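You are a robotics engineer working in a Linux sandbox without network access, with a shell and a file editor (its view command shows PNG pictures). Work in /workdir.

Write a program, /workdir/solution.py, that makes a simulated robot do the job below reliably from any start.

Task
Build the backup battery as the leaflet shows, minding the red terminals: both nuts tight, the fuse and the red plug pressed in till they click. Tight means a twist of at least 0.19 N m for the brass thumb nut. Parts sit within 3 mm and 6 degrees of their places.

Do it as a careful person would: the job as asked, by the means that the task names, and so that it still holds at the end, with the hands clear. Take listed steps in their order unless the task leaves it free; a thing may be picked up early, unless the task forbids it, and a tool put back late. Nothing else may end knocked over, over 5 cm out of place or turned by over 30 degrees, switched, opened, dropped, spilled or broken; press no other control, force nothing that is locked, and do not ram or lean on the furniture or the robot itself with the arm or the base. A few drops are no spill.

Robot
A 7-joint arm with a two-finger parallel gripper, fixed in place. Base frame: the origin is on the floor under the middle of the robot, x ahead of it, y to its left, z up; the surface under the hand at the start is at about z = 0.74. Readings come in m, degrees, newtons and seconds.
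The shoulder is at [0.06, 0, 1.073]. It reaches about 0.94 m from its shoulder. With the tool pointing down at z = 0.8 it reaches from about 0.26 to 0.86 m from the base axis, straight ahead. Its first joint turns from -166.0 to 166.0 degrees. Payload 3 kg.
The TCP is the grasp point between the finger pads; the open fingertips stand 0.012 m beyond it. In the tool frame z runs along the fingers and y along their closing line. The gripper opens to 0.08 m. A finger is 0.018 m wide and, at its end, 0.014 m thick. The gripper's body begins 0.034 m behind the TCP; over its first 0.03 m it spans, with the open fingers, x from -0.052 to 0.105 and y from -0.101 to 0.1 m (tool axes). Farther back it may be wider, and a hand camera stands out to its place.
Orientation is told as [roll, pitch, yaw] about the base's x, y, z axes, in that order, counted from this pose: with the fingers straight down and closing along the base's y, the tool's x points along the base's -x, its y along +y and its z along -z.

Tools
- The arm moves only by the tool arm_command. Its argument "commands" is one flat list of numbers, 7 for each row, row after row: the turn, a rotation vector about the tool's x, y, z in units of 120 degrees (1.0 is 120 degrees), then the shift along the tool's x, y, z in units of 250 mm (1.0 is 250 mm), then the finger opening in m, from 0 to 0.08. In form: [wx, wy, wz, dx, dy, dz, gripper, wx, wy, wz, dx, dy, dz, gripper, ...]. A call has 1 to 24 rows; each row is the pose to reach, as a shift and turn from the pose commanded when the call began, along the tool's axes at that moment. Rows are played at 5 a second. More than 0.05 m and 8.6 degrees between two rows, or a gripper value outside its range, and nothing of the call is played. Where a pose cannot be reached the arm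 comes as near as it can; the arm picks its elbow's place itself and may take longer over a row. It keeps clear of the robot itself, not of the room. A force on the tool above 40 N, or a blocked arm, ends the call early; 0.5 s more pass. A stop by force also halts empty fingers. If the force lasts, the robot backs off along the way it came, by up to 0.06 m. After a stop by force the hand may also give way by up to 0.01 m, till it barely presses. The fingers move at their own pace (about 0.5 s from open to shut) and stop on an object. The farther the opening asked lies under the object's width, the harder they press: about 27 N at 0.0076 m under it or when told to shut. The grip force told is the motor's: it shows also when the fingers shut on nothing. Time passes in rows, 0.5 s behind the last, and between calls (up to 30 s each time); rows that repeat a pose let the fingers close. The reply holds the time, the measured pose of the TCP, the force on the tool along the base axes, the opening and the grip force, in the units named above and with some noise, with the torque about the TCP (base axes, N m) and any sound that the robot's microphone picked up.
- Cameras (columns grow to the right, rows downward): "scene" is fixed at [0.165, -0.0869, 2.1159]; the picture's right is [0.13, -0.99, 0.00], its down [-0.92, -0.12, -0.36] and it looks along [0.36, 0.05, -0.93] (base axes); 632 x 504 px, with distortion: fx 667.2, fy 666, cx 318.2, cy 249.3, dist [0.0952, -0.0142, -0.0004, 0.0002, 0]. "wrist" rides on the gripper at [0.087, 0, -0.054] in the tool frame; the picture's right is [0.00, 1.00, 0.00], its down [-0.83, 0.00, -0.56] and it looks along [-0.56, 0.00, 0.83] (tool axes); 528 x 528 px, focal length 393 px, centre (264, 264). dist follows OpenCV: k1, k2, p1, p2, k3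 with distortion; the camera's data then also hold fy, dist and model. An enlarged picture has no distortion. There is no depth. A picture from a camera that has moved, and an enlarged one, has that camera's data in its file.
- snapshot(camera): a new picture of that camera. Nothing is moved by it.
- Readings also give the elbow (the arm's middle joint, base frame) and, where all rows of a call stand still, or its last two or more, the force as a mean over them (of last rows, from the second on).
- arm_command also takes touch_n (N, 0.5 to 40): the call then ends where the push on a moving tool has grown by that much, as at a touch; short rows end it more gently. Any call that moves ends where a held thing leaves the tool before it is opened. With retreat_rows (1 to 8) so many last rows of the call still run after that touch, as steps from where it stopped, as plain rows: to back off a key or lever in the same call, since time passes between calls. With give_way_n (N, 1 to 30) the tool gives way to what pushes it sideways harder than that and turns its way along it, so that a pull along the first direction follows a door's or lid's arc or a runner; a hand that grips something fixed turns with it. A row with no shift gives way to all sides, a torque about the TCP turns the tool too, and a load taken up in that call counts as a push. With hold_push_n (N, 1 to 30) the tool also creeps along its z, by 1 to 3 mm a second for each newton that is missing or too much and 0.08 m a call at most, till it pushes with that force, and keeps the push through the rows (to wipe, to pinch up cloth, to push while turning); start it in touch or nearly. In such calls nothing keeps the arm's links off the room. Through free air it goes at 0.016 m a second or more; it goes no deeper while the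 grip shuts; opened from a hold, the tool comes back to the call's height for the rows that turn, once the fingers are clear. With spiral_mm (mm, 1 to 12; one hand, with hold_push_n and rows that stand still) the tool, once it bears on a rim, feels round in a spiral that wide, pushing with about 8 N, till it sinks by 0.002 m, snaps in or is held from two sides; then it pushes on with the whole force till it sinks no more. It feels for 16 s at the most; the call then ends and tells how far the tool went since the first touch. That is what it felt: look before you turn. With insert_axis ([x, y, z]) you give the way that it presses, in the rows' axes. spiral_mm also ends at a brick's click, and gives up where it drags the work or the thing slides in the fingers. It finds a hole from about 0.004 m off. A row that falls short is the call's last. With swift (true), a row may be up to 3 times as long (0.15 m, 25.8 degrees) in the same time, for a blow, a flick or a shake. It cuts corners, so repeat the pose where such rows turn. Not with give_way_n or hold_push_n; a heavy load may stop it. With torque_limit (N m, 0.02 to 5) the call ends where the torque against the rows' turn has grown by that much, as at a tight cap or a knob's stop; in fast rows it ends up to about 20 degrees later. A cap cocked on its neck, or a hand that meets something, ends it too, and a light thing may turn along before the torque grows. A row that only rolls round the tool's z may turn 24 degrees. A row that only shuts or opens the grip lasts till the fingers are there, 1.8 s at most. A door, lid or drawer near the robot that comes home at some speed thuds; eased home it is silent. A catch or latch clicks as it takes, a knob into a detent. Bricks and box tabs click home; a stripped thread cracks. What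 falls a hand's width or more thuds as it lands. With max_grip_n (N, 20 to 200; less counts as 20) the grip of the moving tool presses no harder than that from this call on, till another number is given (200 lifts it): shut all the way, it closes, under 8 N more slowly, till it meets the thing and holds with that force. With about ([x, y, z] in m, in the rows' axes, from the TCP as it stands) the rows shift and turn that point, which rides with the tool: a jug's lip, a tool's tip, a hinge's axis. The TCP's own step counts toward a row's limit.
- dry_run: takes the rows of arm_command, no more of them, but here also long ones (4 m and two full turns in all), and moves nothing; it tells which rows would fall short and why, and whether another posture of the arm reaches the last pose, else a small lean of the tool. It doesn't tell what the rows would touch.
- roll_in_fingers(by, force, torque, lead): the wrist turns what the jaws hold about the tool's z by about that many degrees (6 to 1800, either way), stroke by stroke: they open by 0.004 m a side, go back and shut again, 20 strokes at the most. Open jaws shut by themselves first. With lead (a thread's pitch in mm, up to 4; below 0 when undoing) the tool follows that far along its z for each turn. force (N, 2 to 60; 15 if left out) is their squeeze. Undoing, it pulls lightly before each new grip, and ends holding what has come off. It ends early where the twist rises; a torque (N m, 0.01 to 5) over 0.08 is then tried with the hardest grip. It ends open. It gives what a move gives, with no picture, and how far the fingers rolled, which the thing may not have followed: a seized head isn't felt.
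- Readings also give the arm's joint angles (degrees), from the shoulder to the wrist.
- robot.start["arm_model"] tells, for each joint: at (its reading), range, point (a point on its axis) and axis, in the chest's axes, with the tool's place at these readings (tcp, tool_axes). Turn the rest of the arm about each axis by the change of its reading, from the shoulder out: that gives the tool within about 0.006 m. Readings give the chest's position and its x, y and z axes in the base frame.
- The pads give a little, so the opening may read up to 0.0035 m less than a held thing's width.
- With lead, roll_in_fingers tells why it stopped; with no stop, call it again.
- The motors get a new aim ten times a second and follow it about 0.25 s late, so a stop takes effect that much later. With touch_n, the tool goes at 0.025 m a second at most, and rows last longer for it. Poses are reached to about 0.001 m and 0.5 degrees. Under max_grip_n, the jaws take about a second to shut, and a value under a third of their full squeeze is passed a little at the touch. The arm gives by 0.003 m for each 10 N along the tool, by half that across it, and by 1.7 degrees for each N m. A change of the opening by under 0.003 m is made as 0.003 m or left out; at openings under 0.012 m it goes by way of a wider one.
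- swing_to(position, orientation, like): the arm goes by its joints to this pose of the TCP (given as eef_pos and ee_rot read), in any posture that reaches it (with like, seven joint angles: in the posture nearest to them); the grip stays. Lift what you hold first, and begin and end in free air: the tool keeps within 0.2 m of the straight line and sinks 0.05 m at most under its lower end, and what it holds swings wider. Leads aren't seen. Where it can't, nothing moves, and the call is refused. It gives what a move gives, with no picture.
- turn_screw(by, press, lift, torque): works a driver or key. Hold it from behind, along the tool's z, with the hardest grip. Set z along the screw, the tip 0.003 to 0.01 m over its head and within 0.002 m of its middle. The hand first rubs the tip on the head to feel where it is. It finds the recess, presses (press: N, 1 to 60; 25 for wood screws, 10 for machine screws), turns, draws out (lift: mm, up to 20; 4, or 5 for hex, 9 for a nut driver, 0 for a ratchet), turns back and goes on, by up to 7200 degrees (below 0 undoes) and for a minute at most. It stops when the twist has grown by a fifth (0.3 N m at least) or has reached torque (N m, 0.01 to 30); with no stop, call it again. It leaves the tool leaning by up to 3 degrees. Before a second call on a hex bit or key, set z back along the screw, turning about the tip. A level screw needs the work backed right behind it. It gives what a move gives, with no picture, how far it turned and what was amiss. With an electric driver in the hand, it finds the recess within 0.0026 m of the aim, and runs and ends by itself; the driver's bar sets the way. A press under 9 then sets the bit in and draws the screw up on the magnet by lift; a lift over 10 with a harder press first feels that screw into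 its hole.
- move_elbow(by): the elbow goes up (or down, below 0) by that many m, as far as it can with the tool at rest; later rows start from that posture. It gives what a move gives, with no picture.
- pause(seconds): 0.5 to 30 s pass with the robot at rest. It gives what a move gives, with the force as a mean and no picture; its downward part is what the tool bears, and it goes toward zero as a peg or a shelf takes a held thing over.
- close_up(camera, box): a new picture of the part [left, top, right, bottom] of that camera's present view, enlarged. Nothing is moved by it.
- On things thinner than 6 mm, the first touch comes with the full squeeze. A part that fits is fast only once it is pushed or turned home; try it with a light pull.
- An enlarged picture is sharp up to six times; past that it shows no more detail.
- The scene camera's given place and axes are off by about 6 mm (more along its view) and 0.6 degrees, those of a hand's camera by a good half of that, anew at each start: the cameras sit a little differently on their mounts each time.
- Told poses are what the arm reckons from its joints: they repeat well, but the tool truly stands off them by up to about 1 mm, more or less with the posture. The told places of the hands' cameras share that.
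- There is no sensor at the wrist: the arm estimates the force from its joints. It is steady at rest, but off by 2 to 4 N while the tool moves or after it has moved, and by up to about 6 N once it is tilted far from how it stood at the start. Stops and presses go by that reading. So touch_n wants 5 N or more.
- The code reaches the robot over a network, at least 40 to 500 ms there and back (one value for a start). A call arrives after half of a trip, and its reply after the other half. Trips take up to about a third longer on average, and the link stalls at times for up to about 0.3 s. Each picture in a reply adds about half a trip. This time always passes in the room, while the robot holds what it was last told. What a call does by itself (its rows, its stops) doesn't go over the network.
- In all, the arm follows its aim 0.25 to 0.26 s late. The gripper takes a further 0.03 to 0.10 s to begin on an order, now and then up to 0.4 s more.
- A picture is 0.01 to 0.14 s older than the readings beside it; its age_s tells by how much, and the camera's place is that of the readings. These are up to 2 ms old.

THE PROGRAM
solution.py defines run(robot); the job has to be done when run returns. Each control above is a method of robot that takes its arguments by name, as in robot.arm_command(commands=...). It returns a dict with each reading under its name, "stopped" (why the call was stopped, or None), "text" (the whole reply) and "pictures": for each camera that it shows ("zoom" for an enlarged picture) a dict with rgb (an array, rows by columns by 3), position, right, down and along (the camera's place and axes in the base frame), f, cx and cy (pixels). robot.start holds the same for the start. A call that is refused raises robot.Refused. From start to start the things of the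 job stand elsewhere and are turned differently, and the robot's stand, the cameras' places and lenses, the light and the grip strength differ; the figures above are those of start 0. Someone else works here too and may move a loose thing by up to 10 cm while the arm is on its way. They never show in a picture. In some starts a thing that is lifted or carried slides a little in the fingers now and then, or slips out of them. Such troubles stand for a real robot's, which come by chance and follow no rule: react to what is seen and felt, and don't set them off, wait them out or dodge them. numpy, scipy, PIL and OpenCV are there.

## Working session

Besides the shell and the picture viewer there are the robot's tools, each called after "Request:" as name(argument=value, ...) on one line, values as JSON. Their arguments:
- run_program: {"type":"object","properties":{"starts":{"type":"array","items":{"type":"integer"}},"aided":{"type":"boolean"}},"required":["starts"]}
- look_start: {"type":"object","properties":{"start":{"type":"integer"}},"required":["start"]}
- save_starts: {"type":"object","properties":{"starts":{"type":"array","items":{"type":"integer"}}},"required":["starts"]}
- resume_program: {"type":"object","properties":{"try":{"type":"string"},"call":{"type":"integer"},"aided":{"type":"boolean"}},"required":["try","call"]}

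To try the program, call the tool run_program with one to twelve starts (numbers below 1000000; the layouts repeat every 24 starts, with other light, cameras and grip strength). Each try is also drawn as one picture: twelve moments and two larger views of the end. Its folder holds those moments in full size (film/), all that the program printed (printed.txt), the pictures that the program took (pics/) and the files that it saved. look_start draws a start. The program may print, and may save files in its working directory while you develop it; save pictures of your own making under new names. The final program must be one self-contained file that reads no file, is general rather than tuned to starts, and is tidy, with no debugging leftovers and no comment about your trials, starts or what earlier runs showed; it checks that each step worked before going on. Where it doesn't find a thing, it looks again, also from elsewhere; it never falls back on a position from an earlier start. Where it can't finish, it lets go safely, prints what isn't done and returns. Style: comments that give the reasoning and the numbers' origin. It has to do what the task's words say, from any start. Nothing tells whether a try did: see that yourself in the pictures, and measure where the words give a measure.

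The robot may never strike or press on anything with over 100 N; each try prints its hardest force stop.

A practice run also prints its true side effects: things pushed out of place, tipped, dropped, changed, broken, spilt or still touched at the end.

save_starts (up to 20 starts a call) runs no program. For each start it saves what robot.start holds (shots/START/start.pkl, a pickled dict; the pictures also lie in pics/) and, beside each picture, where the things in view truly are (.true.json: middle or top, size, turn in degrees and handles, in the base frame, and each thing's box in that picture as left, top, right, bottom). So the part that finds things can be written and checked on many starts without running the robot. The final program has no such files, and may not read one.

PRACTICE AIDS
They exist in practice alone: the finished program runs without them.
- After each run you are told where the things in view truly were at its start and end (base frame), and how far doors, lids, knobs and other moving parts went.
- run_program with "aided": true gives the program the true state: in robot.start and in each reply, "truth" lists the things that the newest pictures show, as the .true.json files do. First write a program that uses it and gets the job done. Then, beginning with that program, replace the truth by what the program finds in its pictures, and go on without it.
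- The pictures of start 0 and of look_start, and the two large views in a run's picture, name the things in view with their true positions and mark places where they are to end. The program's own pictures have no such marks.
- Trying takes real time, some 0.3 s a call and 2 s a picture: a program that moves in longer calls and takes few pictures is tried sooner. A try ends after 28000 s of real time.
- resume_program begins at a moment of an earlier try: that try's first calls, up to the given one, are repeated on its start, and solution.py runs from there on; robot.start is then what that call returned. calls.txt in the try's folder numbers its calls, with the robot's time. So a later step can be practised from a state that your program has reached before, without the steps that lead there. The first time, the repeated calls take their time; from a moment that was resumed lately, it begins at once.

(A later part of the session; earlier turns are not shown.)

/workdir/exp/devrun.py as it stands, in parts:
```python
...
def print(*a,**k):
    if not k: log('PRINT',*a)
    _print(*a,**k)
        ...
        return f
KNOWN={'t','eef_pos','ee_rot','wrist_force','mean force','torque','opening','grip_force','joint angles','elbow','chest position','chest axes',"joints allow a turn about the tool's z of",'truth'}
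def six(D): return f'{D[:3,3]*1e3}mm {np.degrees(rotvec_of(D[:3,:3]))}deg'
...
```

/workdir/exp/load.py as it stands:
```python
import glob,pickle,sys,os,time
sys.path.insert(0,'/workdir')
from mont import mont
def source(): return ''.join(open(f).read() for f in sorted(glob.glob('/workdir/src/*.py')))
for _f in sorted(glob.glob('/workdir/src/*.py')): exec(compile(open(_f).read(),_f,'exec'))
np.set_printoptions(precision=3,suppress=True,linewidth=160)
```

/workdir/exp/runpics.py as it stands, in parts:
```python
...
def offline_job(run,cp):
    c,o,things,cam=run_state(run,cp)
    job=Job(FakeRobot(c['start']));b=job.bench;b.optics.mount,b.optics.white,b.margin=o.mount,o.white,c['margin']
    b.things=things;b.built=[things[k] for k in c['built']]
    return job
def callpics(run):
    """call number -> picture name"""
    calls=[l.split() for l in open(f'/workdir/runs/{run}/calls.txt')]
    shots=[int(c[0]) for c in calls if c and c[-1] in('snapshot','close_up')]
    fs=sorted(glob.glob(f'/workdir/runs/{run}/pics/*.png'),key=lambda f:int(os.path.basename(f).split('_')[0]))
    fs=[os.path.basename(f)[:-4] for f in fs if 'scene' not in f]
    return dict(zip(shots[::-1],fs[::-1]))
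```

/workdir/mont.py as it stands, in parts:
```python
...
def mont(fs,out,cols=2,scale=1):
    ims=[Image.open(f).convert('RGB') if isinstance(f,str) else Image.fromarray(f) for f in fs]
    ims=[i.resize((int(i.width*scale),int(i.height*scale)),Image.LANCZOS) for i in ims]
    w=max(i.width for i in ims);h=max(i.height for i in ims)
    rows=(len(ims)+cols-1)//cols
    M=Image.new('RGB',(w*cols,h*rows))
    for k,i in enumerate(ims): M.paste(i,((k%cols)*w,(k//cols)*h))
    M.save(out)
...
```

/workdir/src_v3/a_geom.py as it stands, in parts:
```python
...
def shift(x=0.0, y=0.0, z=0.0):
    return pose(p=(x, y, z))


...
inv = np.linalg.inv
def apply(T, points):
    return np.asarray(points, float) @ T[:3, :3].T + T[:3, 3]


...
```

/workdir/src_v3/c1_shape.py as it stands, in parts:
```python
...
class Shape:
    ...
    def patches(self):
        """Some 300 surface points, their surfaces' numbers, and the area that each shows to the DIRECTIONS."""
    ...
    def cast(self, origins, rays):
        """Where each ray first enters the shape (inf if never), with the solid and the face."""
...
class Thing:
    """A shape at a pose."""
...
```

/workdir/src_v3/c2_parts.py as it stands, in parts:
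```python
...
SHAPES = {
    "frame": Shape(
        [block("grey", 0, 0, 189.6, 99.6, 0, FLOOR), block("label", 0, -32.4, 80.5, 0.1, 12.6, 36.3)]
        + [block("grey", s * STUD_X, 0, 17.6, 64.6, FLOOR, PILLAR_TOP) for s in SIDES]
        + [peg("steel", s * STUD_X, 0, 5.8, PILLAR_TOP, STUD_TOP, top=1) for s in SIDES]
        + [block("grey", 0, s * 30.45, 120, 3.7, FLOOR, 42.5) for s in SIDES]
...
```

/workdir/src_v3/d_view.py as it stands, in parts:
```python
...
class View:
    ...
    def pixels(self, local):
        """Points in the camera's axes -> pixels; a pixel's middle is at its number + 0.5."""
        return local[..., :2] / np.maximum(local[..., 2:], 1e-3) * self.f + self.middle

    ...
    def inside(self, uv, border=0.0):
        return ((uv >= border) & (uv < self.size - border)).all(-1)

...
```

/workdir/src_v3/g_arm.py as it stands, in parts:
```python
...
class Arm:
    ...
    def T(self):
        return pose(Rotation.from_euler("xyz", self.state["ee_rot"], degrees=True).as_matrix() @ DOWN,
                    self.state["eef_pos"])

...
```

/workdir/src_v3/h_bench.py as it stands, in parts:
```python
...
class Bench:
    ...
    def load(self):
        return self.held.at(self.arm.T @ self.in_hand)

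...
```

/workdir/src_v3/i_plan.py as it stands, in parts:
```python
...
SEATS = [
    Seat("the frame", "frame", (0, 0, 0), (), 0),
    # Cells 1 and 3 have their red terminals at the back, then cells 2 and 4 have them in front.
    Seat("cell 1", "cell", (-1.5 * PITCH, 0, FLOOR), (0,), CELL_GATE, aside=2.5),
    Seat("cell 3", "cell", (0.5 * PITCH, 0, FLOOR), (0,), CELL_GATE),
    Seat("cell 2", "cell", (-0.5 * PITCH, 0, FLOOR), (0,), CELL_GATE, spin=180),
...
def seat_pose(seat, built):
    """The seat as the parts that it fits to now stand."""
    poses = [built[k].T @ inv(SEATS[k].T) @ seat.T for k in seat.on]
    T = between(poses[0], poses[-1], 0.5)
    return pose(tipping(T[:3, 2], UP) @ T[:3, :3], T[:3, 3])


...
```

```bash
cd /workdir && sed -n '/checkpoint 10/,$p' runs/028_start24/log.txt | cut -c1-200 | head -30; sed -n '/checkpoint 10/,$p' runs/028_start26/log.txt | cut -c1-200 | head -12;  sed -n '/checkpoint 10/,$p' runs/028_start27/log.txt | cut -c1-200 | head -8; sed -n '/checkpoint 6/,$p' runs/028_start25/log.txt | cut -c1-260 | head -12
```

```text
[ 468  631.7] checkpoint 10 real 691
[ 468  631.7] plan the lid at [ 0.88 -0.24  0.76] w 48.0 tcp [-1.4   0.   33.42] lean 40>30 seat 0.4s
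[ 469  631.7]    ! arm_command None F [-0.6, 0.3, 0.6] g 0.0616 None ['stops so far: 1, the hardest at 64 N']
[ 470  634.6]    ! swing_to None F [-1.2, -0.7, 0.8] g 0.0616 None ['stops so far: 1, the hardest at 64 N']
[ 471  638.0]    ! arm_command None F [-0.7, -0.1, -0.5] g 0.0616 None ['stops so far: 1, the hardest at 64 N']
[ 472  639.3]   inspect [0.88 0.52] [ 0.14 -0.29  0.45]mm [-0.63 -0.22  0.17]deg lift -0.0 tilt 28
[ 473  639.3]    ! arm_command None F [-1.2, -0.7, -0.3] g 0.0616 None ['stops so far: 1, the hardest at 64 N']
[ 474  642.0]    ! arm_command None F [0.3, 0.2, -0.7] g 0.0616 None ['stops so far: 1, the hardest at 64 N']
[ 476  643.1]    ! arm_command None F [-0.1, -0.4, 0.6] g 0.0616 None ['stops so far: 1, the hardest at 64 N']
[ 477  645.3]    ! arm_command None F [-0.9, 0.5, 1.0] g 0.0616 None ['stops so far: 1, the hardest at 64 N']
[ 478  646.2]    ! arm_command None F [-2.3, 0.0, 1.9] g 0.0479 None ['stops so far: 1, the hardest at 64 N']
[ 479  647.6]    ! arm_command None F [-0.4, 0.7, -2.6] g 0.0479 None ['stops so far: 1, the hardest at 64 N']
[ 480  649.1]    ! arm_command None F [-1.9, 0.2, -2.7] g 0.0479 None ['stops so far: 1, the hardest at 64 N']
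[ 481  650.3]   load 0.62 [-0.07  0.26  0.7 ]mm [ 0.45 -0.17  0.04]deg g 0.0479 42.0
[ 482  650.3]    ! arm_command None F [-1.8, -0.3, -2.8] g 0.0479 None ['stops so far: 1, the hardest at 64 N']
[ 483  652.1]    ! swing_to None F [1.0, -2.1, -2.8] g 0.0479 None ['stops so far: 1, the hardest at 64 N']
[ 484  657.0]    ! arm_command None F [1.4, -1.4, -2.1] g 0.0479 None ['stops so far: 1, the hardest at 64 N']
[ 485  658.0]   load 0.59 [-0.99  0.48 -0.52]mm [-0.19  0.27  0.23]deg g 0.0479 41.6
[ 485  658.0]   battery 0.00 [ 0.15 -0.07  1.61]mm [-0.05 -0.11  0.  ]deg
[ 485  658.0]   recover frame [ 0.64 -0.11  0.82] shows (np.float64(0.0), np.float64(0.0))
[ 486  658.0]    ! swing_to None F [0.7, 0.0, -3.8] g 0.0479 None ['stops so far: 1, the hardest at 64 N']
[ 487  662.2]    ! arm_command None F [0.0, 0.9, -2.9] g 0.0479 None ['stops so far: 1, the hardest at 64 N']
[ 489  663.5]    ! swing_to None F [0.5, -0.9, -2.2] g 0.0479 None ['stops so far: 1, the hardest at 64 N']
[ 490  666.5]    ! arm_command None F [1.4, 1.3, -2.1] g 0.0479 None ['stops so far: 1, the hardest at 64 N']
[ 492  667.5]    ! swing_to None F [0.0, -0.4, -1.8] g 0.0479 None ['stops so far: 1, the hardest at 64 N']
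[ 493  669.5]    ! arm_command None F [0.1, -0.6, -1.9] g 0.0479 None ['stops so far: 1, the hardest at 64 N']
[ 495  670.6]    ! swing_to None F [0.8, 0.0, -2.8] g 0.0479 None ['stops so far: 1, the hardest at 64 N']
[ 496  673.8]    ! arm_command None F [0.5, 1.0, -2.0] g 0.0479 None ['stops so far: 1, the hardest at 64 N']
[ 498  675.6]    ! swing_to None F [-0.4, 1.5, -2.8] g 0.0479 None ['stops so far: 1, the hardest at 64 N']
[ 499  678.0]    ! arm_command None F [0.0, 1.5, -2.4] g 0.0479 None ['stops so far: 1, the hardest at 64 N']
[ 396  573.9] checkpoint 10 real 600
[ 396  573.9] plan the lid at [ 0.8  -0.21  0.76] w 12.0 tcp [ 0.    0.58 33.74] lean 16>12 seat 0.3s
[ 400  581.2]   inspect [0.56 0.58] [ 0.29 -0.35  0.19]mm [-0.   -0.04 -0.07]deg lift -0.0 tilt 28
[ 405  587.9]    ! arm_command stopped in row 1: the force on the tool changed by as much a F [0.9, -0.9, 0.1] g 0.027 None []
[ 406  590.6] PRINT the lid: the fingers met something on the way to the lid
[ 406  590.6] plan the lid at [ 0.8  -0.21  0.76] w 12.0 tcp [ 0.    0.58 33.74] lean 16>12 seat 0.4s
[ 409  593.4]   inspect [0.55 0.51] [ 0.13  0.32 -0.17]mm [ 0.   -0.04 -0.07]deg lift -0.0 tilt 28
[ 414  600.3]    ! arm_command stopped in row 1: the force on the tool changed by as much a F [1.4, -0.2, 0.8] g 0.027 None []
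[ 415  603.0] PRINT the lid: the fingers met something on the way to the lid
[ 415  603.0] plan the lid at [ 0.8  -0.21  0.76] w 12.0 tcp [ 0.    0.58 33.74] lean 16>12 seat 0.3s
[ 418  605.8]   inspect [0.5  0.42] [ 1.31  0.65 -1.33]mm [ 0.1   0.01 -0.1 ]deg lift -1.0 tilt 28
[ 423  612.7]    ! arm_command stopped in row 1: the force on the tool changed by as much a F [0.7, -0.3, 1.3] g 0.027 None []
[ 432  571.6] checkpoint 10 real 609
[ 432  571.6] plan the lid at [0.81 0.28 0.78] w 12.0 tcp [ 0.   0.  33.8] lean 2>0 seat 0.4s
[ 436  578.5]   inspect [0.82 0.64] [ 0.11 -0.46 -0.17]mm [-0.49  0.05  0.05]deg lift 6.0 tilt 2
[ 441  584.5]    ! arm_command stopped in row 1: the force on the tool changed by as much a F [-1.4, -0.9, 0.7] g 0.0272 None []
[ 442  586.9] PRINT the lid: the fingers met something on the way to the lid
[ 442  586.9] plan the lid at [0.81 0.28 0.78] w 12.0 tcp [ 0.   0.  33.8] lean 2>0 seat 0.3s
[ 445  589.5]   inspect [0.85 0.63] [-0.05 -0.4   0.04]mm [-0.32  0.01 -0.  ]deg lift 5.9 tilt 1
[ 450  595.4]    ! arm_command stopped in row 1: the force on the tool changed by as much a F [-0.4, -0.7, 1.3] g 0.0272 None []
[ 278  425.8] checkpoint 6 real 457
[ 278  425.8] plan the right divider at [0.7  0.56 0.8 ] w 16.0 tcp [ 1.65  0.   92.27] lean 36>36 seat 1.9s
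[ 283  435.5]   inspect [0.92 0.5 ] [ 0.59  0.41 -0.18]mm [ 0.21 -1.3   0.12]deg lift 5.7 tilt 1
[ 292  448.6]   load 0.71 [ 0.05 -0.56  1.15]mm [-0.38 -0.16 -0.08]deg g 0.0154 41.2
[ 298  454.1] PRINT the right divider: no free way
[ 298  454.1] replan False seat
[ 301  454.1] PRINT the right divider: no free way
[ 301  454.1] replan False seat
[ 304  454.1] PRINT the right divider: no free way
[ 304  454.1] replan False seat
[ 307  454.1] PRINT the right divider: no free way
[ 307  454.1] replan False seat
```

```bash
cd /workdir && grep -n -m1 -B14 -A12 "stops so far" runs/028_start24/log.txt | cut -c1-220; grep -n "stopped in" runs/028_start2*/log.txt | grep -v "g 0.027" | cut -c1-200
```

```text
23-[  45   56.6] checkpoint 0 real 76
24-[  45   56.6] plan cell 1 at [0.58 0.27 0.79] w 56.0 tcp [ 1.79  0.   81.52] lean 18>18 seat 1.4s
25-[  50   81.3]   inspect [0.8  0.57] [-0.22 -0.06 -0.  ]mm [ 0.   -0.    0.01]deg lift -0.0 tilt 0
26-[  59   92.5]   load 0.66 [ 1.18 -0.36  0.13]mm [ 0.27 -0.17 -0.21]deg g 0.0559 42.2
27-[  64  100.2]   load 0.70 [-0.8   0.84  0.06]mm [-0.    0.14  0.04]deg g 0.0559 41.7
28-[  64  100.2]   battery 0.49 [-0.26 -0.23 -0.1 ]mm [-0.    0.13  0.16]deg
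29-[  67  106.9]   load 0.67 [-0.03  0.61 -0.3 ]mm [-0.    0.15 -0.09]deg g 0.0559 42.1
30-[  67  106.9]   battery 0.57 [ 0.92  0.52 -0.73]mm [ 0.02 -0.04 -0.  ]deg
31-[  83  121.8]   battery 0.57 [-0.52 -0.17 -0.08]mm [-0.01  0.1  -0.1 ]deg
32-[  83  121.8]   sits [1.28 0.08 0.83]mm [-0.23 -0.53  0.  ]deg
33-[  83  121.8] VERIFY cell 1 True 0.61 0.62
34-[  83  121.8] checkpoint 1 real 136
35-[  83  121.8] plan cell 3 at [0.76 0.17 0.79] w 56.0 tcp [-0.61  0.   81.77] lean 6>6 seat 0.7s
36-[  89  129.1]   inspect [0.84 0.63] [ 0.01  0.68 -0.  ]mm [ 0.    0.   -0.16]deg lift -0.0 tilt 0
37:[  95  136.2]    ! arm_command stopped in row 2: the force on the tool passed its limit at  F [-0.6, -1.0, 0.6] g 0.0559 None ['stops so far: 1, the hardest at 64 N']
38-[  96  137.3]    ! arm_command None F [-0.1, 1.9, -3.1] g 0.0559 None ['stops so far: 1, the hardest at 64 N']
39-[  97  138.7]    ! arm_command None F [0.5, 0.2, -4.7] g 0.0559 None ['stops so far: 1, the hardest at 64 N']
40-[  98  139.9]   load 0.79 [-0.7  -0.64 -0.87]mm [-0.46 -0.01 -0.05]deg g 0.0559 42.8
41-[  99  139.9]    ! arm_command None F [-0.2, 0.7, -3.9] g 0.0559 None ['stops so far: 1, the hardest at 64 N']
42-[ 100  142.2]    ! swing_to None F [-0.3, -0.3, -3.2] g 0.0559 None ['stops so far: 1, the hardest at 64 N']
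43-[ 101  145.4]    ! arm_command None F [-0.7, -0.6, -3.8] g 0.0559 None ['stops so far: 1, the hardest at 64 N']
44-[ 102  146.4]   load 0.65 [0.71 0.68 0.38]mm [0.   0.07 0.1 ]deg g 0.0559 42.1
45-[ 102  146.4]   battery 0.52 [0.03 0.3  0.88]mm [-0.01 -0.22 -0.12]deg
46-[ 103  146.4]    ! arm_command None F [1.2, -0.4, -3.3] g 0.0559 None ['stops so far: 1, the hardest at 64 N']
47-[ 105  153.2]   load 0.72 [ 0.41  0.02 -0.38]mm [ 0.14 -0.24 -0.12]deg g 0.0559 42.1
48-[ 105  153.2]   battery 0.56 [-0.   -0.16 -0.7 ]mm [ 0.03 -0.07  0.13]deg
49-[ 106  153.2]    ! arm_command None F [0.0, -0.8, -2.8] g 0.0559 None ['stops so far: 1, the hardest at 64 N']
runs/028_start24/log.txt:37:[  95  136.2]    ! arm_command stopped in row 2: the force on the tool passed its limit at  F [-0.6, -1.0, 0.6] g 0.0559 None ['stops so far: 1, the hardest at 64 N']
runs/028_start24/log.txt:133:[ 187  252.2]    ! arm_command stopped in row 1: the force on the tool changed by as much a F [0.6, -0.5, -2.2] g 0.0559 None ['stops so far: 1, the hardest at 64 N']
runs/028_start24/log.txt:570:[ 655  906.4]    ! arm_command stopped in row 4: the force on the tool changed by as much a F [-1.3, 0.4, -1.0] g 0.0475 None ['stops so far: 1, the hardest at 64 N']
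runs/028_start25/log.txt:125:[ 339  514.0]    ! arm_command stopped in row 1: the force on the tool changed by as much a F [-0.7, -0.6, 1.7] g 0.0154 None []
```

View /workdir/runs/028_start24/v0485_bat.jpg

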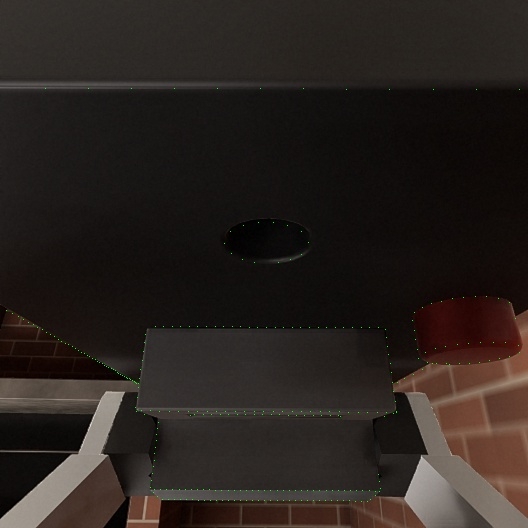

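```bash
cd /workdir && sed -n 290,304p runs/028_start25/calls.txt | cut -c1-250; cat mont.py
```

```text
290 447.1 s arm_command
291 448.6 s arm_command
292 448.9 s close_up
293 450.6 s arm_command
294 452.3 s arm_command
295 454.1 s arm_command
296 514.0 s arm_command
297 515.5 s arm_command
298 517.1 s arm_command
299 518.8 s arm_command
300 520.2 s arm_command
301 522.0 s arm_command
import sys
from PIL import Image
def mont(fs,out,cols=2,scale=1):
    ims=[Image.open(f).convert('RGB') if isinstance(f,str) else Image.fromarray(f) for f in fs]
    ims=[i.resize((int(i.width*scale),int(i.height*scale)),Image.LANCZOS) for i in ims]
    w=max(i.width for i in ims);h=max(i.height for i in ims)
    rows=(len(ims)+cols-1)//cols
    M=Image.new('RGB',(w*cols,h*rows))
    for k,i in enumerate(ims): M.paste(i,((k%cols)*w,(k//cols)*h))
    M.save(out)
if __name__=='__main__':
    mont(sys.argv[4:],sys.argv[1],int(sys.argv[2]),float(sys.argv[3]))
```

```bash
cd /workdir && ls runs/028_start24 | head -20; sed -n 88,100p runs/028_start24/calls.txt; cat runs/028_start24/printed.txt | head -5; python3 - <<'E'
exec(open('exp/load.py').read());exec(open('exp/runpics.py').read())
cp=callpics('028_start24')
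print({k:v for k,v in cp.items() if 86<k<103})
fs=[f'runs/028_start24/pics/{v}.png' for k,v in sorted(cp.items()) if 86<k<100]
mont(fs,'tmp/m.png',cols=4,scale=.6)
E
```

```text
calls.txt
cp_0.pkl
cp_1.pkl
cp_10.pkl
cp_2.pkl
cp_3.pkl
cp_4.pkl
cp_5.pkl
cp_6.pkl
cp_7.pkl
cp_8.pkl
cp_9.pkl
film
film.png
log.txt
pics
printed.txt
solution.py
v0050_insp.jpg
v0059_load.jpg
88 129.2 s snapshot
89 129.4 s close_up
90 132.1 s arm_command
91 133.1 s arm_command
92 133.2 s close_up
93 135.4 s arm_command
94 136.2 s arm_command
95 137.3 s arm_command
96 138.7 s arm_command
97 139.9 s arm_command
98 140.1 s close_up
99 142.2 s arm_command
100 145.4 s swing_to
the lid: a battery is nowhere to be seen
the lid: a battery is nowhere to be seen
the lid: a battery is nowhere to be seen
the lid: the battery isn't where it was
the lid: no grip on a lid will do
{102: '121_wrist', 98: '116_zoom', 92: '110_zoom', 89: '106_zoom', 88: '105_wrist'}
```

View /workdir/tmp/m.png

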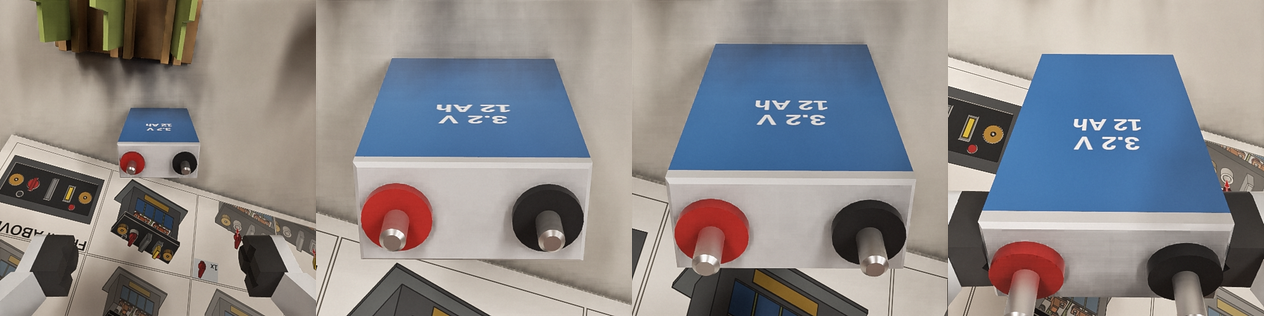

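```bash
cd /workdir && sed -i "s/'truth'}/'truth','stops so far'}/" exp/devrun.py; for s in 24 25 26 27; do echo == $s; grep -E "  sits|VERIFY" runs/028_start$s/log.txt | cut -c15-100 | paste - - | cut -c1-120; done; grep -B8 -A14 "SITS NOT" runs/028_start26/log.txt | cut -c1-150;  grep -v "stops so far" runs/028_start24/log.txt | grep -B6 -A10 "SITS NOT" | cut -c1-150
```

```text
== 24
  sits [1.28 0.08 0.83]mm [-0.23 -0.53  0.  ]deg	VERIFY cell 1 True 0.61 0.62
  sits [-0.44  0.16  1.04]mm [0.18 0.49 0.19]deg	VERIFY cell 3 True 0.64 0.73
  sits [-0.98  0.44  1.62]mm [ 0.24  0.48 -0.44]deg	VERIFY cell 2 True 0.61 0.66
  sits [ 0.65 -0.09  1.12]mm [ 0.17 -0.55 -0.1 ]deg	VERIFY cell 4 True 0.63 0.75
  sits [-0.72  0.44  0.35]mm [ 0.12 -0.12  0.15]deg	VERIFY the left divider True 0.70 0.92
  sits [ 0.59 -0.86  0.55]mm [0.06 0.09 0.09]deg	VERIFY the middle divider True 0.63 0.99
  sits [0.26 0.45 0.54]mm [ 0.13  0.54 -0.36]deg	VERIFY the right divider True 0.62 0.87
  sits [-0.08 -0.16 -0.31]mm [-0.09  0.18  0.34]deg	VERIFY the rear link True 0.68 0.93
  sits [-0.05  0.16  0.05]mm [-0.16  0.11  0.07]deg	VERIFY the left front link True 0.77 0.91
  sits [-0.08 -0.64  0.04]mm [-0.21  0.09  0.08]deg	VERIFY the right front link True 0.77 0.96
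== 25
  sits [ 1.17 -0.11  0.59]mm [ 0.14 -0.56  0.04]deg	VERIFY cell 1 True 0.61 0.50
  sits [-0.53 -0.28  1.2 ]mm [-0.06  0.53  0.12]deg	VERIFY cell 3 True 0.62 0.71
  sits [-1.53 -0.29  1.58]mm [-0.16  0.86 -0.16]deg	VERIFY cell 2 True 0.57 0.49
  sits [ 1.04 -0.    0.83]mm [-0.05 -0.36 -0.02]deg	VERIFY cell 4 True 0.59 0.59
  sits [-0.76 -0.62  1.29]mm [-0.49 -0.35 -0.37]deg	VERIFY the left divider True 0.70 0.83
  sits [ 0.85 -0.18  0.26]mm [-0.03 -1.22  0.19]deg	VERIFY the middle divider True 0.68 0.90
== 26
  sits [ 1.57 -0.11  1.18]mm [ 0.16 -0.75  0.07]deg	VERIFY cell 1 True 0.45 0.18
  sits [-0.47 -0.08  1.89]mm [ 0.09  0.78 -0.17]deg	VERIFY cell 3 True 0.53 0.64
  sits [-1.33 -0.25  1.62]mm [-0.09  1.1  -0.13]deg	VERIFY cell 2 True 0.49 0.45
  sits [ 1.42 -0.21  1.43]mm [ 0.19 -0.87  0.13]deg	VERIFY cell 4 True 0.52 0.45
  sits [-1.14  0.19  0.67]mm [ 0.08 -0.18  0.05]deg	VERIFY the left divider True 0.64 0.85
  sits [0.36 0.62 0.04]mm [ 0.01 -0.04 -0.11]deg	VERIFY the middle divider True 0.59 0.73
  sits [0.5  0.27 0.15]mm [ 0.38  0.37 -0.19]deg	VERIFY the right divider True 0.59 0.83
  sits [-0.28 -0.6   0.53]mm [ 0.22  0.1  -0.61]deg	VERIFY the rear link True 0.60 0.89
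  sits [ 0.03 -0.68  0.61]mm [-0.25  0.03 -0.83]deg	VERIFY the left front link True 0.69 0.96
  sits [ 0.13 -0.42  0.2 ]mm [-0.42  0.04 -0.81]deg	VERIFY the right front link True 0.69 0.91
== 27
  sits [1.46 0.19 0.8 ]mm [ 0.06 -0.77  0.02]deg	VERIFY cell 1 True 0.56 0.39
  sits [-0.63  0.32  1.31]mm [ 0.25  0.6  -0.08]deg	VERIFY cell 3 True 0.57 0.65
  sits [-1.55 -0.64  1.92]mm [-0.08  0.92 -0.32]deg	VERIFY cell 2 True 0.50 0.43
  sits [1.19 0.36 0.99]mm [ 0.26 -0.66  0.23]deg	VERIFY cell 4 True 0.57 0.50
  sits [-0.91  0.07  0.82]mm [ 0.09 -0.35  0.14]deg	VERIFY the left divider True 0.68 0.84
  sits [0.1  0.37 0.07]mm [ 0.18 -0.21 -0.02]deg	VERIFY the middle divider True 0.66 0.94
  sits [ 0.33 -0.2   0.63]mm [-0.03  0.21 -0.06]deg	VERIFY the right divider True 0.68 0.88
  sits [-0.17 -0.24  0.08]mm [ 0.12  0.14 -0.09]deg	VERIFY the rear link True 0.64 0.90
  sits [-0.07 -0.94  0.16]mm [-0.2   0.1   0.07]deg	VERIFY the left front link True 0.76 0.91
  sits [ 0.49 -0.9   0.46]mm [-0.23  0.01 -0.23]deg	VERIFY the right front link True 0.74 0.89
[ 223  331.0] plan the middle divider at [0.65 0.19 0.8 ] w 16.0 tcp [-0.29  0.   92.78] lean 6>6 seat 1.9s
[ 228  338.6]   inspect [0.89 0.46] [ 0.23 -0.38  0.15]mm [ 0.08  1.52 -0.18]deg lift 6.1 tilt 2
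[ 237  351.3]   load 0.70 [-0.84 -0.48 -0.81]mm [-0.02  1.09 -0.04]deg g 0.016 37.0
[ 241  360.9]   load 0.75 [0.11 0.44 0.56]mm [-0.02 -1.22  0.05]deg g 0.016 37.4
[ 241  360.9]   battery 0.39 [0.08 0.3  0.34]mm [-0.02 -0.06  0.03]deg
[ 244  365.7]   load 0.78 [0.57 0.12 0.01]mm [ 0.03 -0.31 -0.02]deg g 0.016 37.1
[ 244  365.7]   battery 0.39 [ 0.08 -0.14 -0.79]mm [-0.03 -0.07 -0.06]deg
[ 254  379.1]   battery 0.45 [-0.14  0.34  0.41]mm [0.02 0.15 0.05]deg
[ 254  379.1]   SITS NOT [-8.6  -0.19  1.2 ]mm [ 0.09  5.95 -0.02]deg
[ 258  384.6]   battery 0.39 [-0.19 -0.91 -0.75]mm [-0.14 -0.01 -0.01]deg
[ 258  384.6]   sits [0.36 0.62 0.04]mm [ 0.01 -0.04 -0.11]deg
[ 258  384.6] VERIFY the middle divider True 0.59 0.73
[ 258  384.6] checkpoint 6 real 404
[ 258  384.6] plan the right divider at [0.66 0.15 0.8 ] w 16.0 tcp [-0.29  0.   92.78] lean 6>6 seat 1.1s
[ 263  393.7]   inspect [0.97 0.53] [ 0.32 -0.03 -0.27]mm [-0.03 -1.52 -0.12]deg lift 5.7 tilt 2
[ 272  406.6]   load 0.75 [0.23 0.69 0.88]mm [0.32 0.09 0.01]deg g 0.016 36.7
[ 277  413.3]   load 0.80 [-0.17 -0.8   0.2 ]mm [-0.21  0.    0.03]deg g 0.016 37.3
[ 277  413.3]   battery 0.37 [0.43 0.4  0.28]mm [ 0.19 -0.15  0.13]deg
[ 280  418.8]   load 0.78 [ 0.01 -0.21 -0.22]mm [-0.07  0.06 -0.02]deg g 0.016 37.3
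[ 280  418.8]   battery 0.41 [0.45 0.02 0.43]mm [-0.1  -0.02 -0.11]deg
[ 290  432.0]   battery 0.44 [-0.3   0.41 -0.05]mm [0.14 0.03 0.13]deg
[ 290  432.0]   sits [0.5  0.27 0.15]mm [ 0.38  0.37 -0.19]deg
[ 290  432.0] VERIFY the right divider True 0.59 0.83
[ 245  325.9]   load 0.77 [0.19 0.44 0.04]mm [-0.08  0.4   0.22]deg g 0.016 41.9
[ 250  334.4]   load 0.83 [ 0.97 -1.18  0.55]mm [-0.12 -0.35 -0.22]deg g 0.016 42.0
[ 250  334.4]   battery 0.47 [-0.25  0.3   0.  ]mm [-0.01 -0.36  0.  ]deg
[ 253  339.5]   load 0.83 [ 0.23 -0.12 -0.05]mm [ 0.02 -0.05 -0.01]deg g 0.016 41.9
[ 253  339.5]   battery 0.50 [0.19 0.03 0.34]mm [ 0.02 -0.03  0.01]deg
[ 269  356.2]   battery 0.51 [ 0.22  0.05 -0.24]mm [ 0.03  0.03 -0.  ]deg
[ 269  356.2]   SITS NOT [-6.46  0.74  0.28]mm [0.3  4.24 1.83]deg
[ 273  361.2]   battery 0.50 [-0.13  0.88 -0.05]mm [ 0.28  0.22 -0.  ]deg
[ 273  361.2]   sits [ 0.59 -0.86  0.55]mm [0.06 0.09 0.09]deg
[ 273  361.2] VERIFY the middle divider True 0.63 0.99
[ 273  361.2] checkpoint 6 real 410
[ 273  361.2] plan the right divider at [0.68 0.08 0.8 ] w 16.0 tcp [ 0.29  0.   92.78] lean 6>6 seat 1.1s
[ 278  369.1]   inspect [0.96 0.65] [0.29 0.48 0.36]mm [ 0.06 -1.54  0.01]deg lift 6.3 tilt 2
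[ 287  380.6]   load 0.76 [1.27 1.54 0.6 ]mm [ 0.48 -0.31  0.03]deg g 0.016 42.6
[ 292  389.1]   load 0.84 [ 0.64 -1.95 -0.76]mm [-0.44 -0.   -0.15]deg g 0.016 42.1
[ 292  389.1]   battery 0.44 [-0.04 -0.8   0.51]mm [-0.37 -0.14 -0.18]deg
[ 295  394.2]   load 0.82 [ 0.26 -0.57  0.32]mm [-0.17 -0.13  0.14]deg g 0.016 42.1
```

```bash
cd /workdir && grep -v "stops so far" runs/028_start24/log.txt | tail -32 | cut -c1-190 | uniq -f3; grep -n "655" runs/028_start24/log.txt | cut -c1-200; cat exp/plansim.py exp/plansim_main.py
```

```text
[ 485  658.0]   recover frame [ 0.64 -0.11  0.82] shows (np.float64(0.0), np.float64(0.0))
[ 524  706.4] PRINT the lid: a battery is nowhere to be seen
[ 524  706.4] replan False seat
[ 527  721.2]   load 0.57 [ 0.43 -0.39  0.31]mm [-0.   -0.3  -0.24]deg g 0.0479 41.7
[ 527  721.2]   battery 0.00 [ 0. -0.  0.]mm [0. 0. 0.]deg
[ 527  721.2]   recover frame [ 0.64 -0.11  0.82] shows (np.float64(0.0), np.float64(0.0))
[ 566  769.6] PRINT the lid: a battery is nowhere to be seen
[ 566  769.6] replan False seat
[ 569  783.2]   load 0.56 [0.59 0.35 0.13]mm [-0.08 -0.34 -0.03]deg g 0.0479 41.8
[ 569  783.2]   battery 0.00 [ 0. -0.  0.]mm [0. 0. 0.]deg
[ 569  783.2]   recover frame [ 0.64 -0.11  0.82] shows (np.float64(0.0), np.float64(0.0))
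[ 608  831.3] PRINT the lid: a battery is nowhere to be seen
[ 608  831.3] replan False seat
[ 611  844.4]   load 0.58 [-0.12 -0.01 -0.45]mm [0.   0.08 0.27]deg g 0.0479 42.1
[ 611  844.4]   battery 0.00 [0. 0. 0.]mm [0. 0. 0.]deg
[ 611  844.4]   recover frame [ 0.64 -0.11  0.82] shows (np.float64(0.0), np.float64(0.0))
[ 650  892.5]   found [0.97 0.18 0.85] [0.86 0.19] lift 6.8 tilt 15
[ 650  892.5] PRINT the lid: the battery isn't where it was
[ 650  892.5] replan False table [0.47 0.21 0.76]
[ 653  905.0]   load 0.56 [ 0.49 -0.75  0.26]mm [ 0.15 -0.41  0.13]deg g 0.0479 42.2
[ 658  912.7] PRINT the lid: no grip on a lid will do
[ 658  912.7] PRINT Given up: the lid isn't in its place.
[ 659  944.7] PRINT Not done: the lid, the left nut, the right nut, the fuse, the plug.
[ 659  944.7] END real 1143
570:[ 655  906.4]    ! arm_command stopped in row 4: the force on the tool changed by as much a F [-1.3, 0.4, -1.0] g 0.0475 None ['stops so far: 1, the hardest at 64 N']
exec(open('/workdir/exp/load.py').read());exec(open('/workdir/exp/runpics.py').read());exec(open('/workdir/exp/dev.py').read())
def sim_job(S):
    c=pickle.load(open(f'/workdir/tmp/cp_{S}.pkl' if S!='0' else '/workdir/runs/026_start0/cp_0.pkl','rb'));job=Job(FakeRobot(c['start']));b=job.bench;b.margin=c['margin']
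    b.things=[Thing(n,SHAPES.get(n) or Shape([block("table",0,29,s[0]/MM,60,0,305)]),T) for n,T,s,v in c['things']];b.built=b.named('frame')
    b.travel=lambda T,q:None
    return job
def sim_place(job,seat):
    b=job.bench;out=''
    for k in range(5):
        parts=[p for p in b.named(seat.name) if p not in b.built]
        try: part,g,st=job.planner.plan(parts,seat)
        except Setback as e: out+=f' !!{e} {[p.middle.round(2) for p in parts]}';break
        A=part.T@g.poses[0];B=st.T@g.poses[0]
        out+=' %.0f>%.0f'%(angle_between(A[:3,2],-UP),angle_between(B[:3,2],-UP))
        part.T=st.T
        out+='S' if st.seat and st.seat is not seat else 'H' if not st.seat and part.lift>.01 else ''
        if st.stop>seat.stop: out+='(drop %.0f)'%(st.stop*1e3)
        if st.seat is seat: break
    else: out+=' !!loop'
    part=part if not '!!' in out else parts[0]
    part.T=nearest_twin(seat.name,seat_pose(seat,b.built),part.T);b.built.append(part)
    try:
        if seat.name=='nut': job.hover_over(part,(35,-35),20*MM)
        elif seat.stop: job.hover_over(part,(0,),45*MM)
    except Setback as e: out+=f' !!{e}'
    return out
exec(open('/workdir/exp/plansim.py').read())
for S in sys.argv[1:]:
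    job=sim_job(S);t=time.time()
    print(S,' |'.join(seat.name[0]+sim_place(job,seat) for seat in SEATS[1:]),'%.0fs'%(time.time()-t),flush=True)
```

View /workdir/runs/028_start24/film.png

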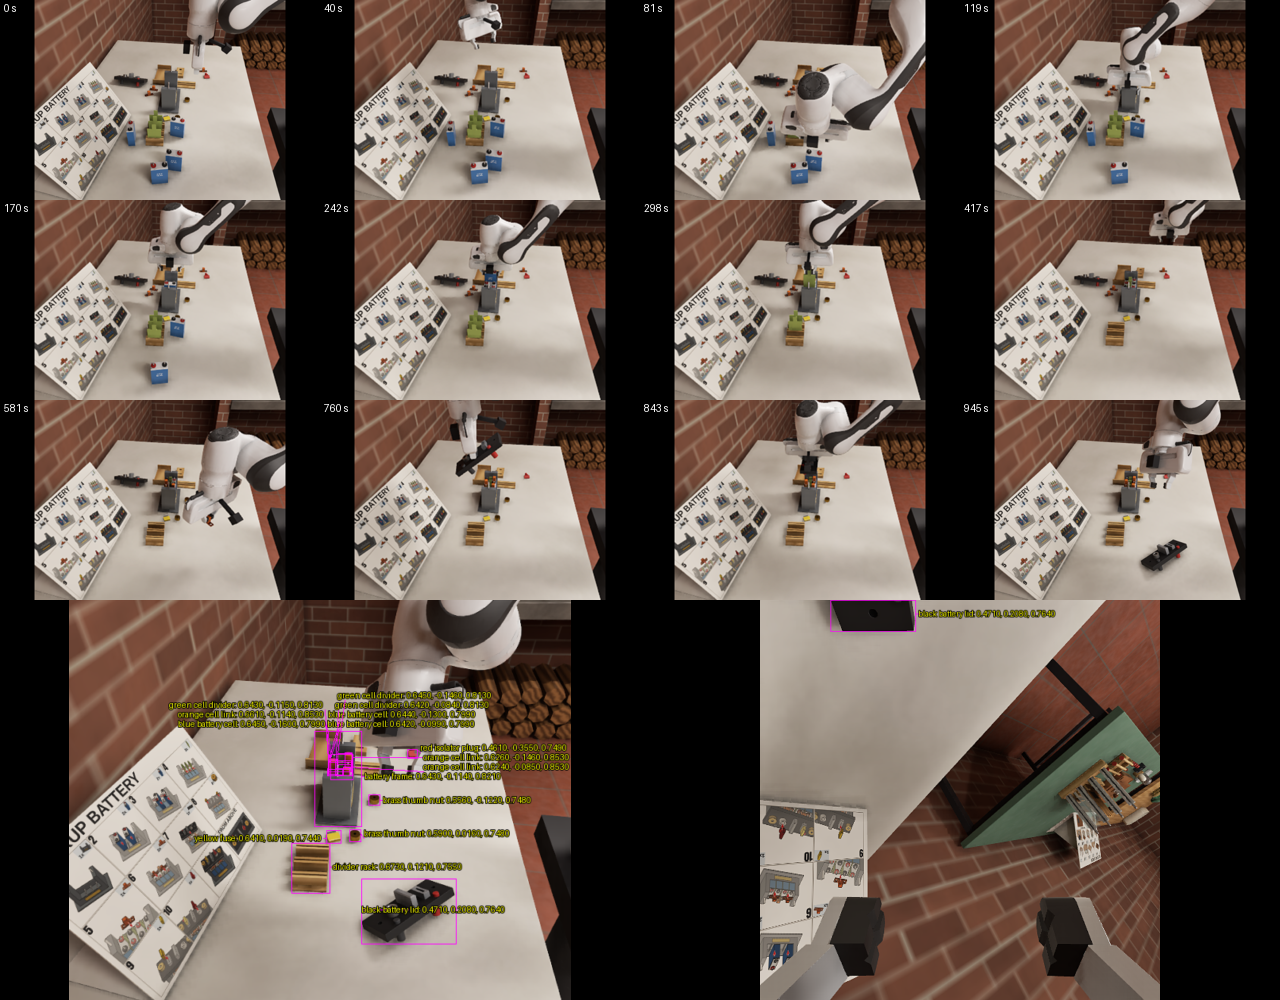

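```bash
cd /workdir && cat > tmp/t2.py <<'E'
exec(open('/workdir/exp/load.py').read());exec(open('/workdir/exp/runpics.py').read())
job=offline_job('028_start24',10);b=job.bench
def share(b,load,tools,points):
    cams=tools@b.camera
    rays=points-cams[:,None,:3,3]
    seen=b.lens.inside(b.lens.pixels(rays@cams[:,:3,:3]))
    i,j=np.nonzero(seen)
    eyes=apply(inv(load.T),cams[:,:3,3])
    seen[i,j]=load.shape.cast(eyes[i],rays[i,j]@load.T[:3,:3])[0]>1
    return seen.mean(1)
for k in (11,12,1,5,8):
    seat=SEATS[k];T=seat_pose(seat,b.built);g=job.planner.grips[seat.name]
    pts=apply(b.built[0].T,b.built[0].shape.patches[0][::6])
    for up in (seat.gate+.01,):
        t=time.time();load=Thing(seat.name,SHAPES[seat.name],T@shift(z=up));tools=load.T@g.poses
        ok=tools[:,2,2]<-.5
        s=share(b,load,tools[ok],pts);lean=np.degrees(np.arcsin(tools[ok,2,0]))
        print(seat.label,len(pts),ok.sum(),'%.2fs'%(time.time()-t))
        for w in np.unique(g.widths):
            m=g.widths[ok]==w
            print('  w',w,[(l,round(s[m&(abs(lean-l)<1)].min(),2),round(s[m&(abs(lean-l)<1)].max(),2)) for l in range(-48,49,12) if (m&(abs(lean-l)<1)).any()].__repr__().replace('np.float64',''))
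E
python3 tmp/t2.py; grep -A22 "plan the lid" runs/015_start0/log.txt | cut -c1-130 | head -30
```

```text
the lid 54 390 0.08s
  w 0.012 [(-48, (0.09), (0.15)), (-36, (0.35), (0.39)), (-24, (0.63), (0.65)), (-12, (0.87), (0.91)), (0, (0.83), (0.87)), (12, (0.54), (0.59)), (24, (0.33), (0.39)), (36, (0.06), (0.07)), (48, (0.0), (0.0))]
  w 0.048 [(-48, (0.09), (0.2)), (-36, (0.0), (0.26)), (-24, (0.0), (0.06)), (-12, (0.0), (0.0)), (0, (0.0), (0.0)), (12, (0.0), (0.0)), (24, (0.0), (0.0)), (36, (0.0), (0.0)), (48, (0.0), (0.0))]
  w 0.07 [(-36, (0.5), (0.5)), (-24, (0.06), (0.11)), (-12, (0.0), (0.06)), (0, (0.0), (0.0)), (12, (0.0), (0.0)), (24, (0.0), (0.0)), (36, (0.0), (0.0))]
the left nut 54 840 0.03s
  w 0.025 [(-48, (0.07), (0.69)), (-36, (0.15), (0.89)), (-24, (0.28), (1.0)), (-12, (0.44), (1.0)), (0, (0.52), (1.0)), (12, (0.72), (1.0)), (24, (0.59), (0.96)), (36, (0.52), (0.96)), (48, (0.22), (0.87))]
cell 1 54 316 0.03s
  w 0.027 [(-48, (0.31), (0.37)), (-36, (0.41), (0.43)), (-24, (0.5), (0.59)), (-12, (0.59), (0.65)), (0, (0.57), (0.7)), (12, (0.67), (0.72)), (24, (0.63), (0.69)), (36, (0.59), (0.69)), (48, (0.54), (0.59))]
  w 0.056 [(-48, (0.15), (0.56)), (-36, (0.24), (0.48)), (-24, (0.28), (0.39)), (-12, (0.3), (0.39)), (0, (0.39), (0.43)), (12, (0.31), (0.52)), (24, (0.3), (0.61)), (36, (0.26), (0.63)), (48, (0.24), (0.7))]
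the left divider 54 396 0.01s
  w 0.0026000000000000003 [(-48, (0.06), (0.11)), (-36, (0.33), (0.35)), (-24, (0.59), (0.63)), (-12, (0.91), (0.93)), (0, (0.93), (0.98)), (12, (0.94), (0.98)), (24, (0.94), (0.96)), (36, (0.94), (0.96)), (48, (0.93), (0.94))]
  w 0.016 [(-48, (0.06), (0.3)), (-36, (0.15), (0.39)), (-24, (0.35), (0.5)), (-12, (0.39), (0.61)), (0, (0.56), (0.59)), (12, (0.57), (0.78)), (24, (0.59), (0.72)), (36, (0.72), (0.78)), (48, (0.69), (0.98))]
  w 0.055 [(-48, (0.13), (0.48)), (-36, (0.26), (0.54)), (-24, (0.39), (0.7)), (-12, (0.43), (0.7)), (0, (0.59), (0.63)), (12, (0.54), (0.76)), (24, (0.48), (0.78)), (36, (0.56), (0.72)), (48, (0.63), (0.94))]
the rear link 54 786 0.01s
  w 0.014 [(-48, (0.2), (0.74)), (-36, (0.41), (0.91)), (-24, (0.54), (1.0)), (-12, (0.76), (1.0)), (0, (0.87), (1.0)), (12, (0.83), (1.0)), (24, (0.78), (0.96)), (36, (0.72), (0.96)), (48, (0.63), (0.89))]
[ 418  576.7] plan the lid cost 2.8 at [ 0.88 -0.24  0.76] w 48.0 tcp [-1.4   0.   33.42] lean 40>30 seat 0.2s
[ 422  583.8]   inspect [0.88 0.7 ] [ 0.04 -0.03  0.02]mm [-0.   -0.01 -0.02]deg lift -0.0 tilt 28
[ 433  602.3]   load 0.61 [ 0.32 -0.46 -0.36]mm [-0.03  0.06  0.28]deg g 0.0481
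[ 433  602.3]   battery [0.] [-0.01  0.08  0.15]mm [-0.  0. -0.]deg
[ 435  604.3]   load 0.66 [-0.38 -0.05  0.14]mm [-0.   -0.01 -0.19]deg g 0.0481
[ 435  604.3]   battery [0.] [ 0. -0. -0.]mm [ 0. -0. -0.]deg
[ 444  614.1]   battery [0.28] [-0.14 -0.37 -0.03]mm [ 0.   -0.   -0.65]deg
[ 444  614.1] VERIFY the lid 0.78 [-0.   -0.08 -0.06]mm [ 0.21 -0.02  0.38]deg
[ 444  614.1] checkpoint 11 real 166
```

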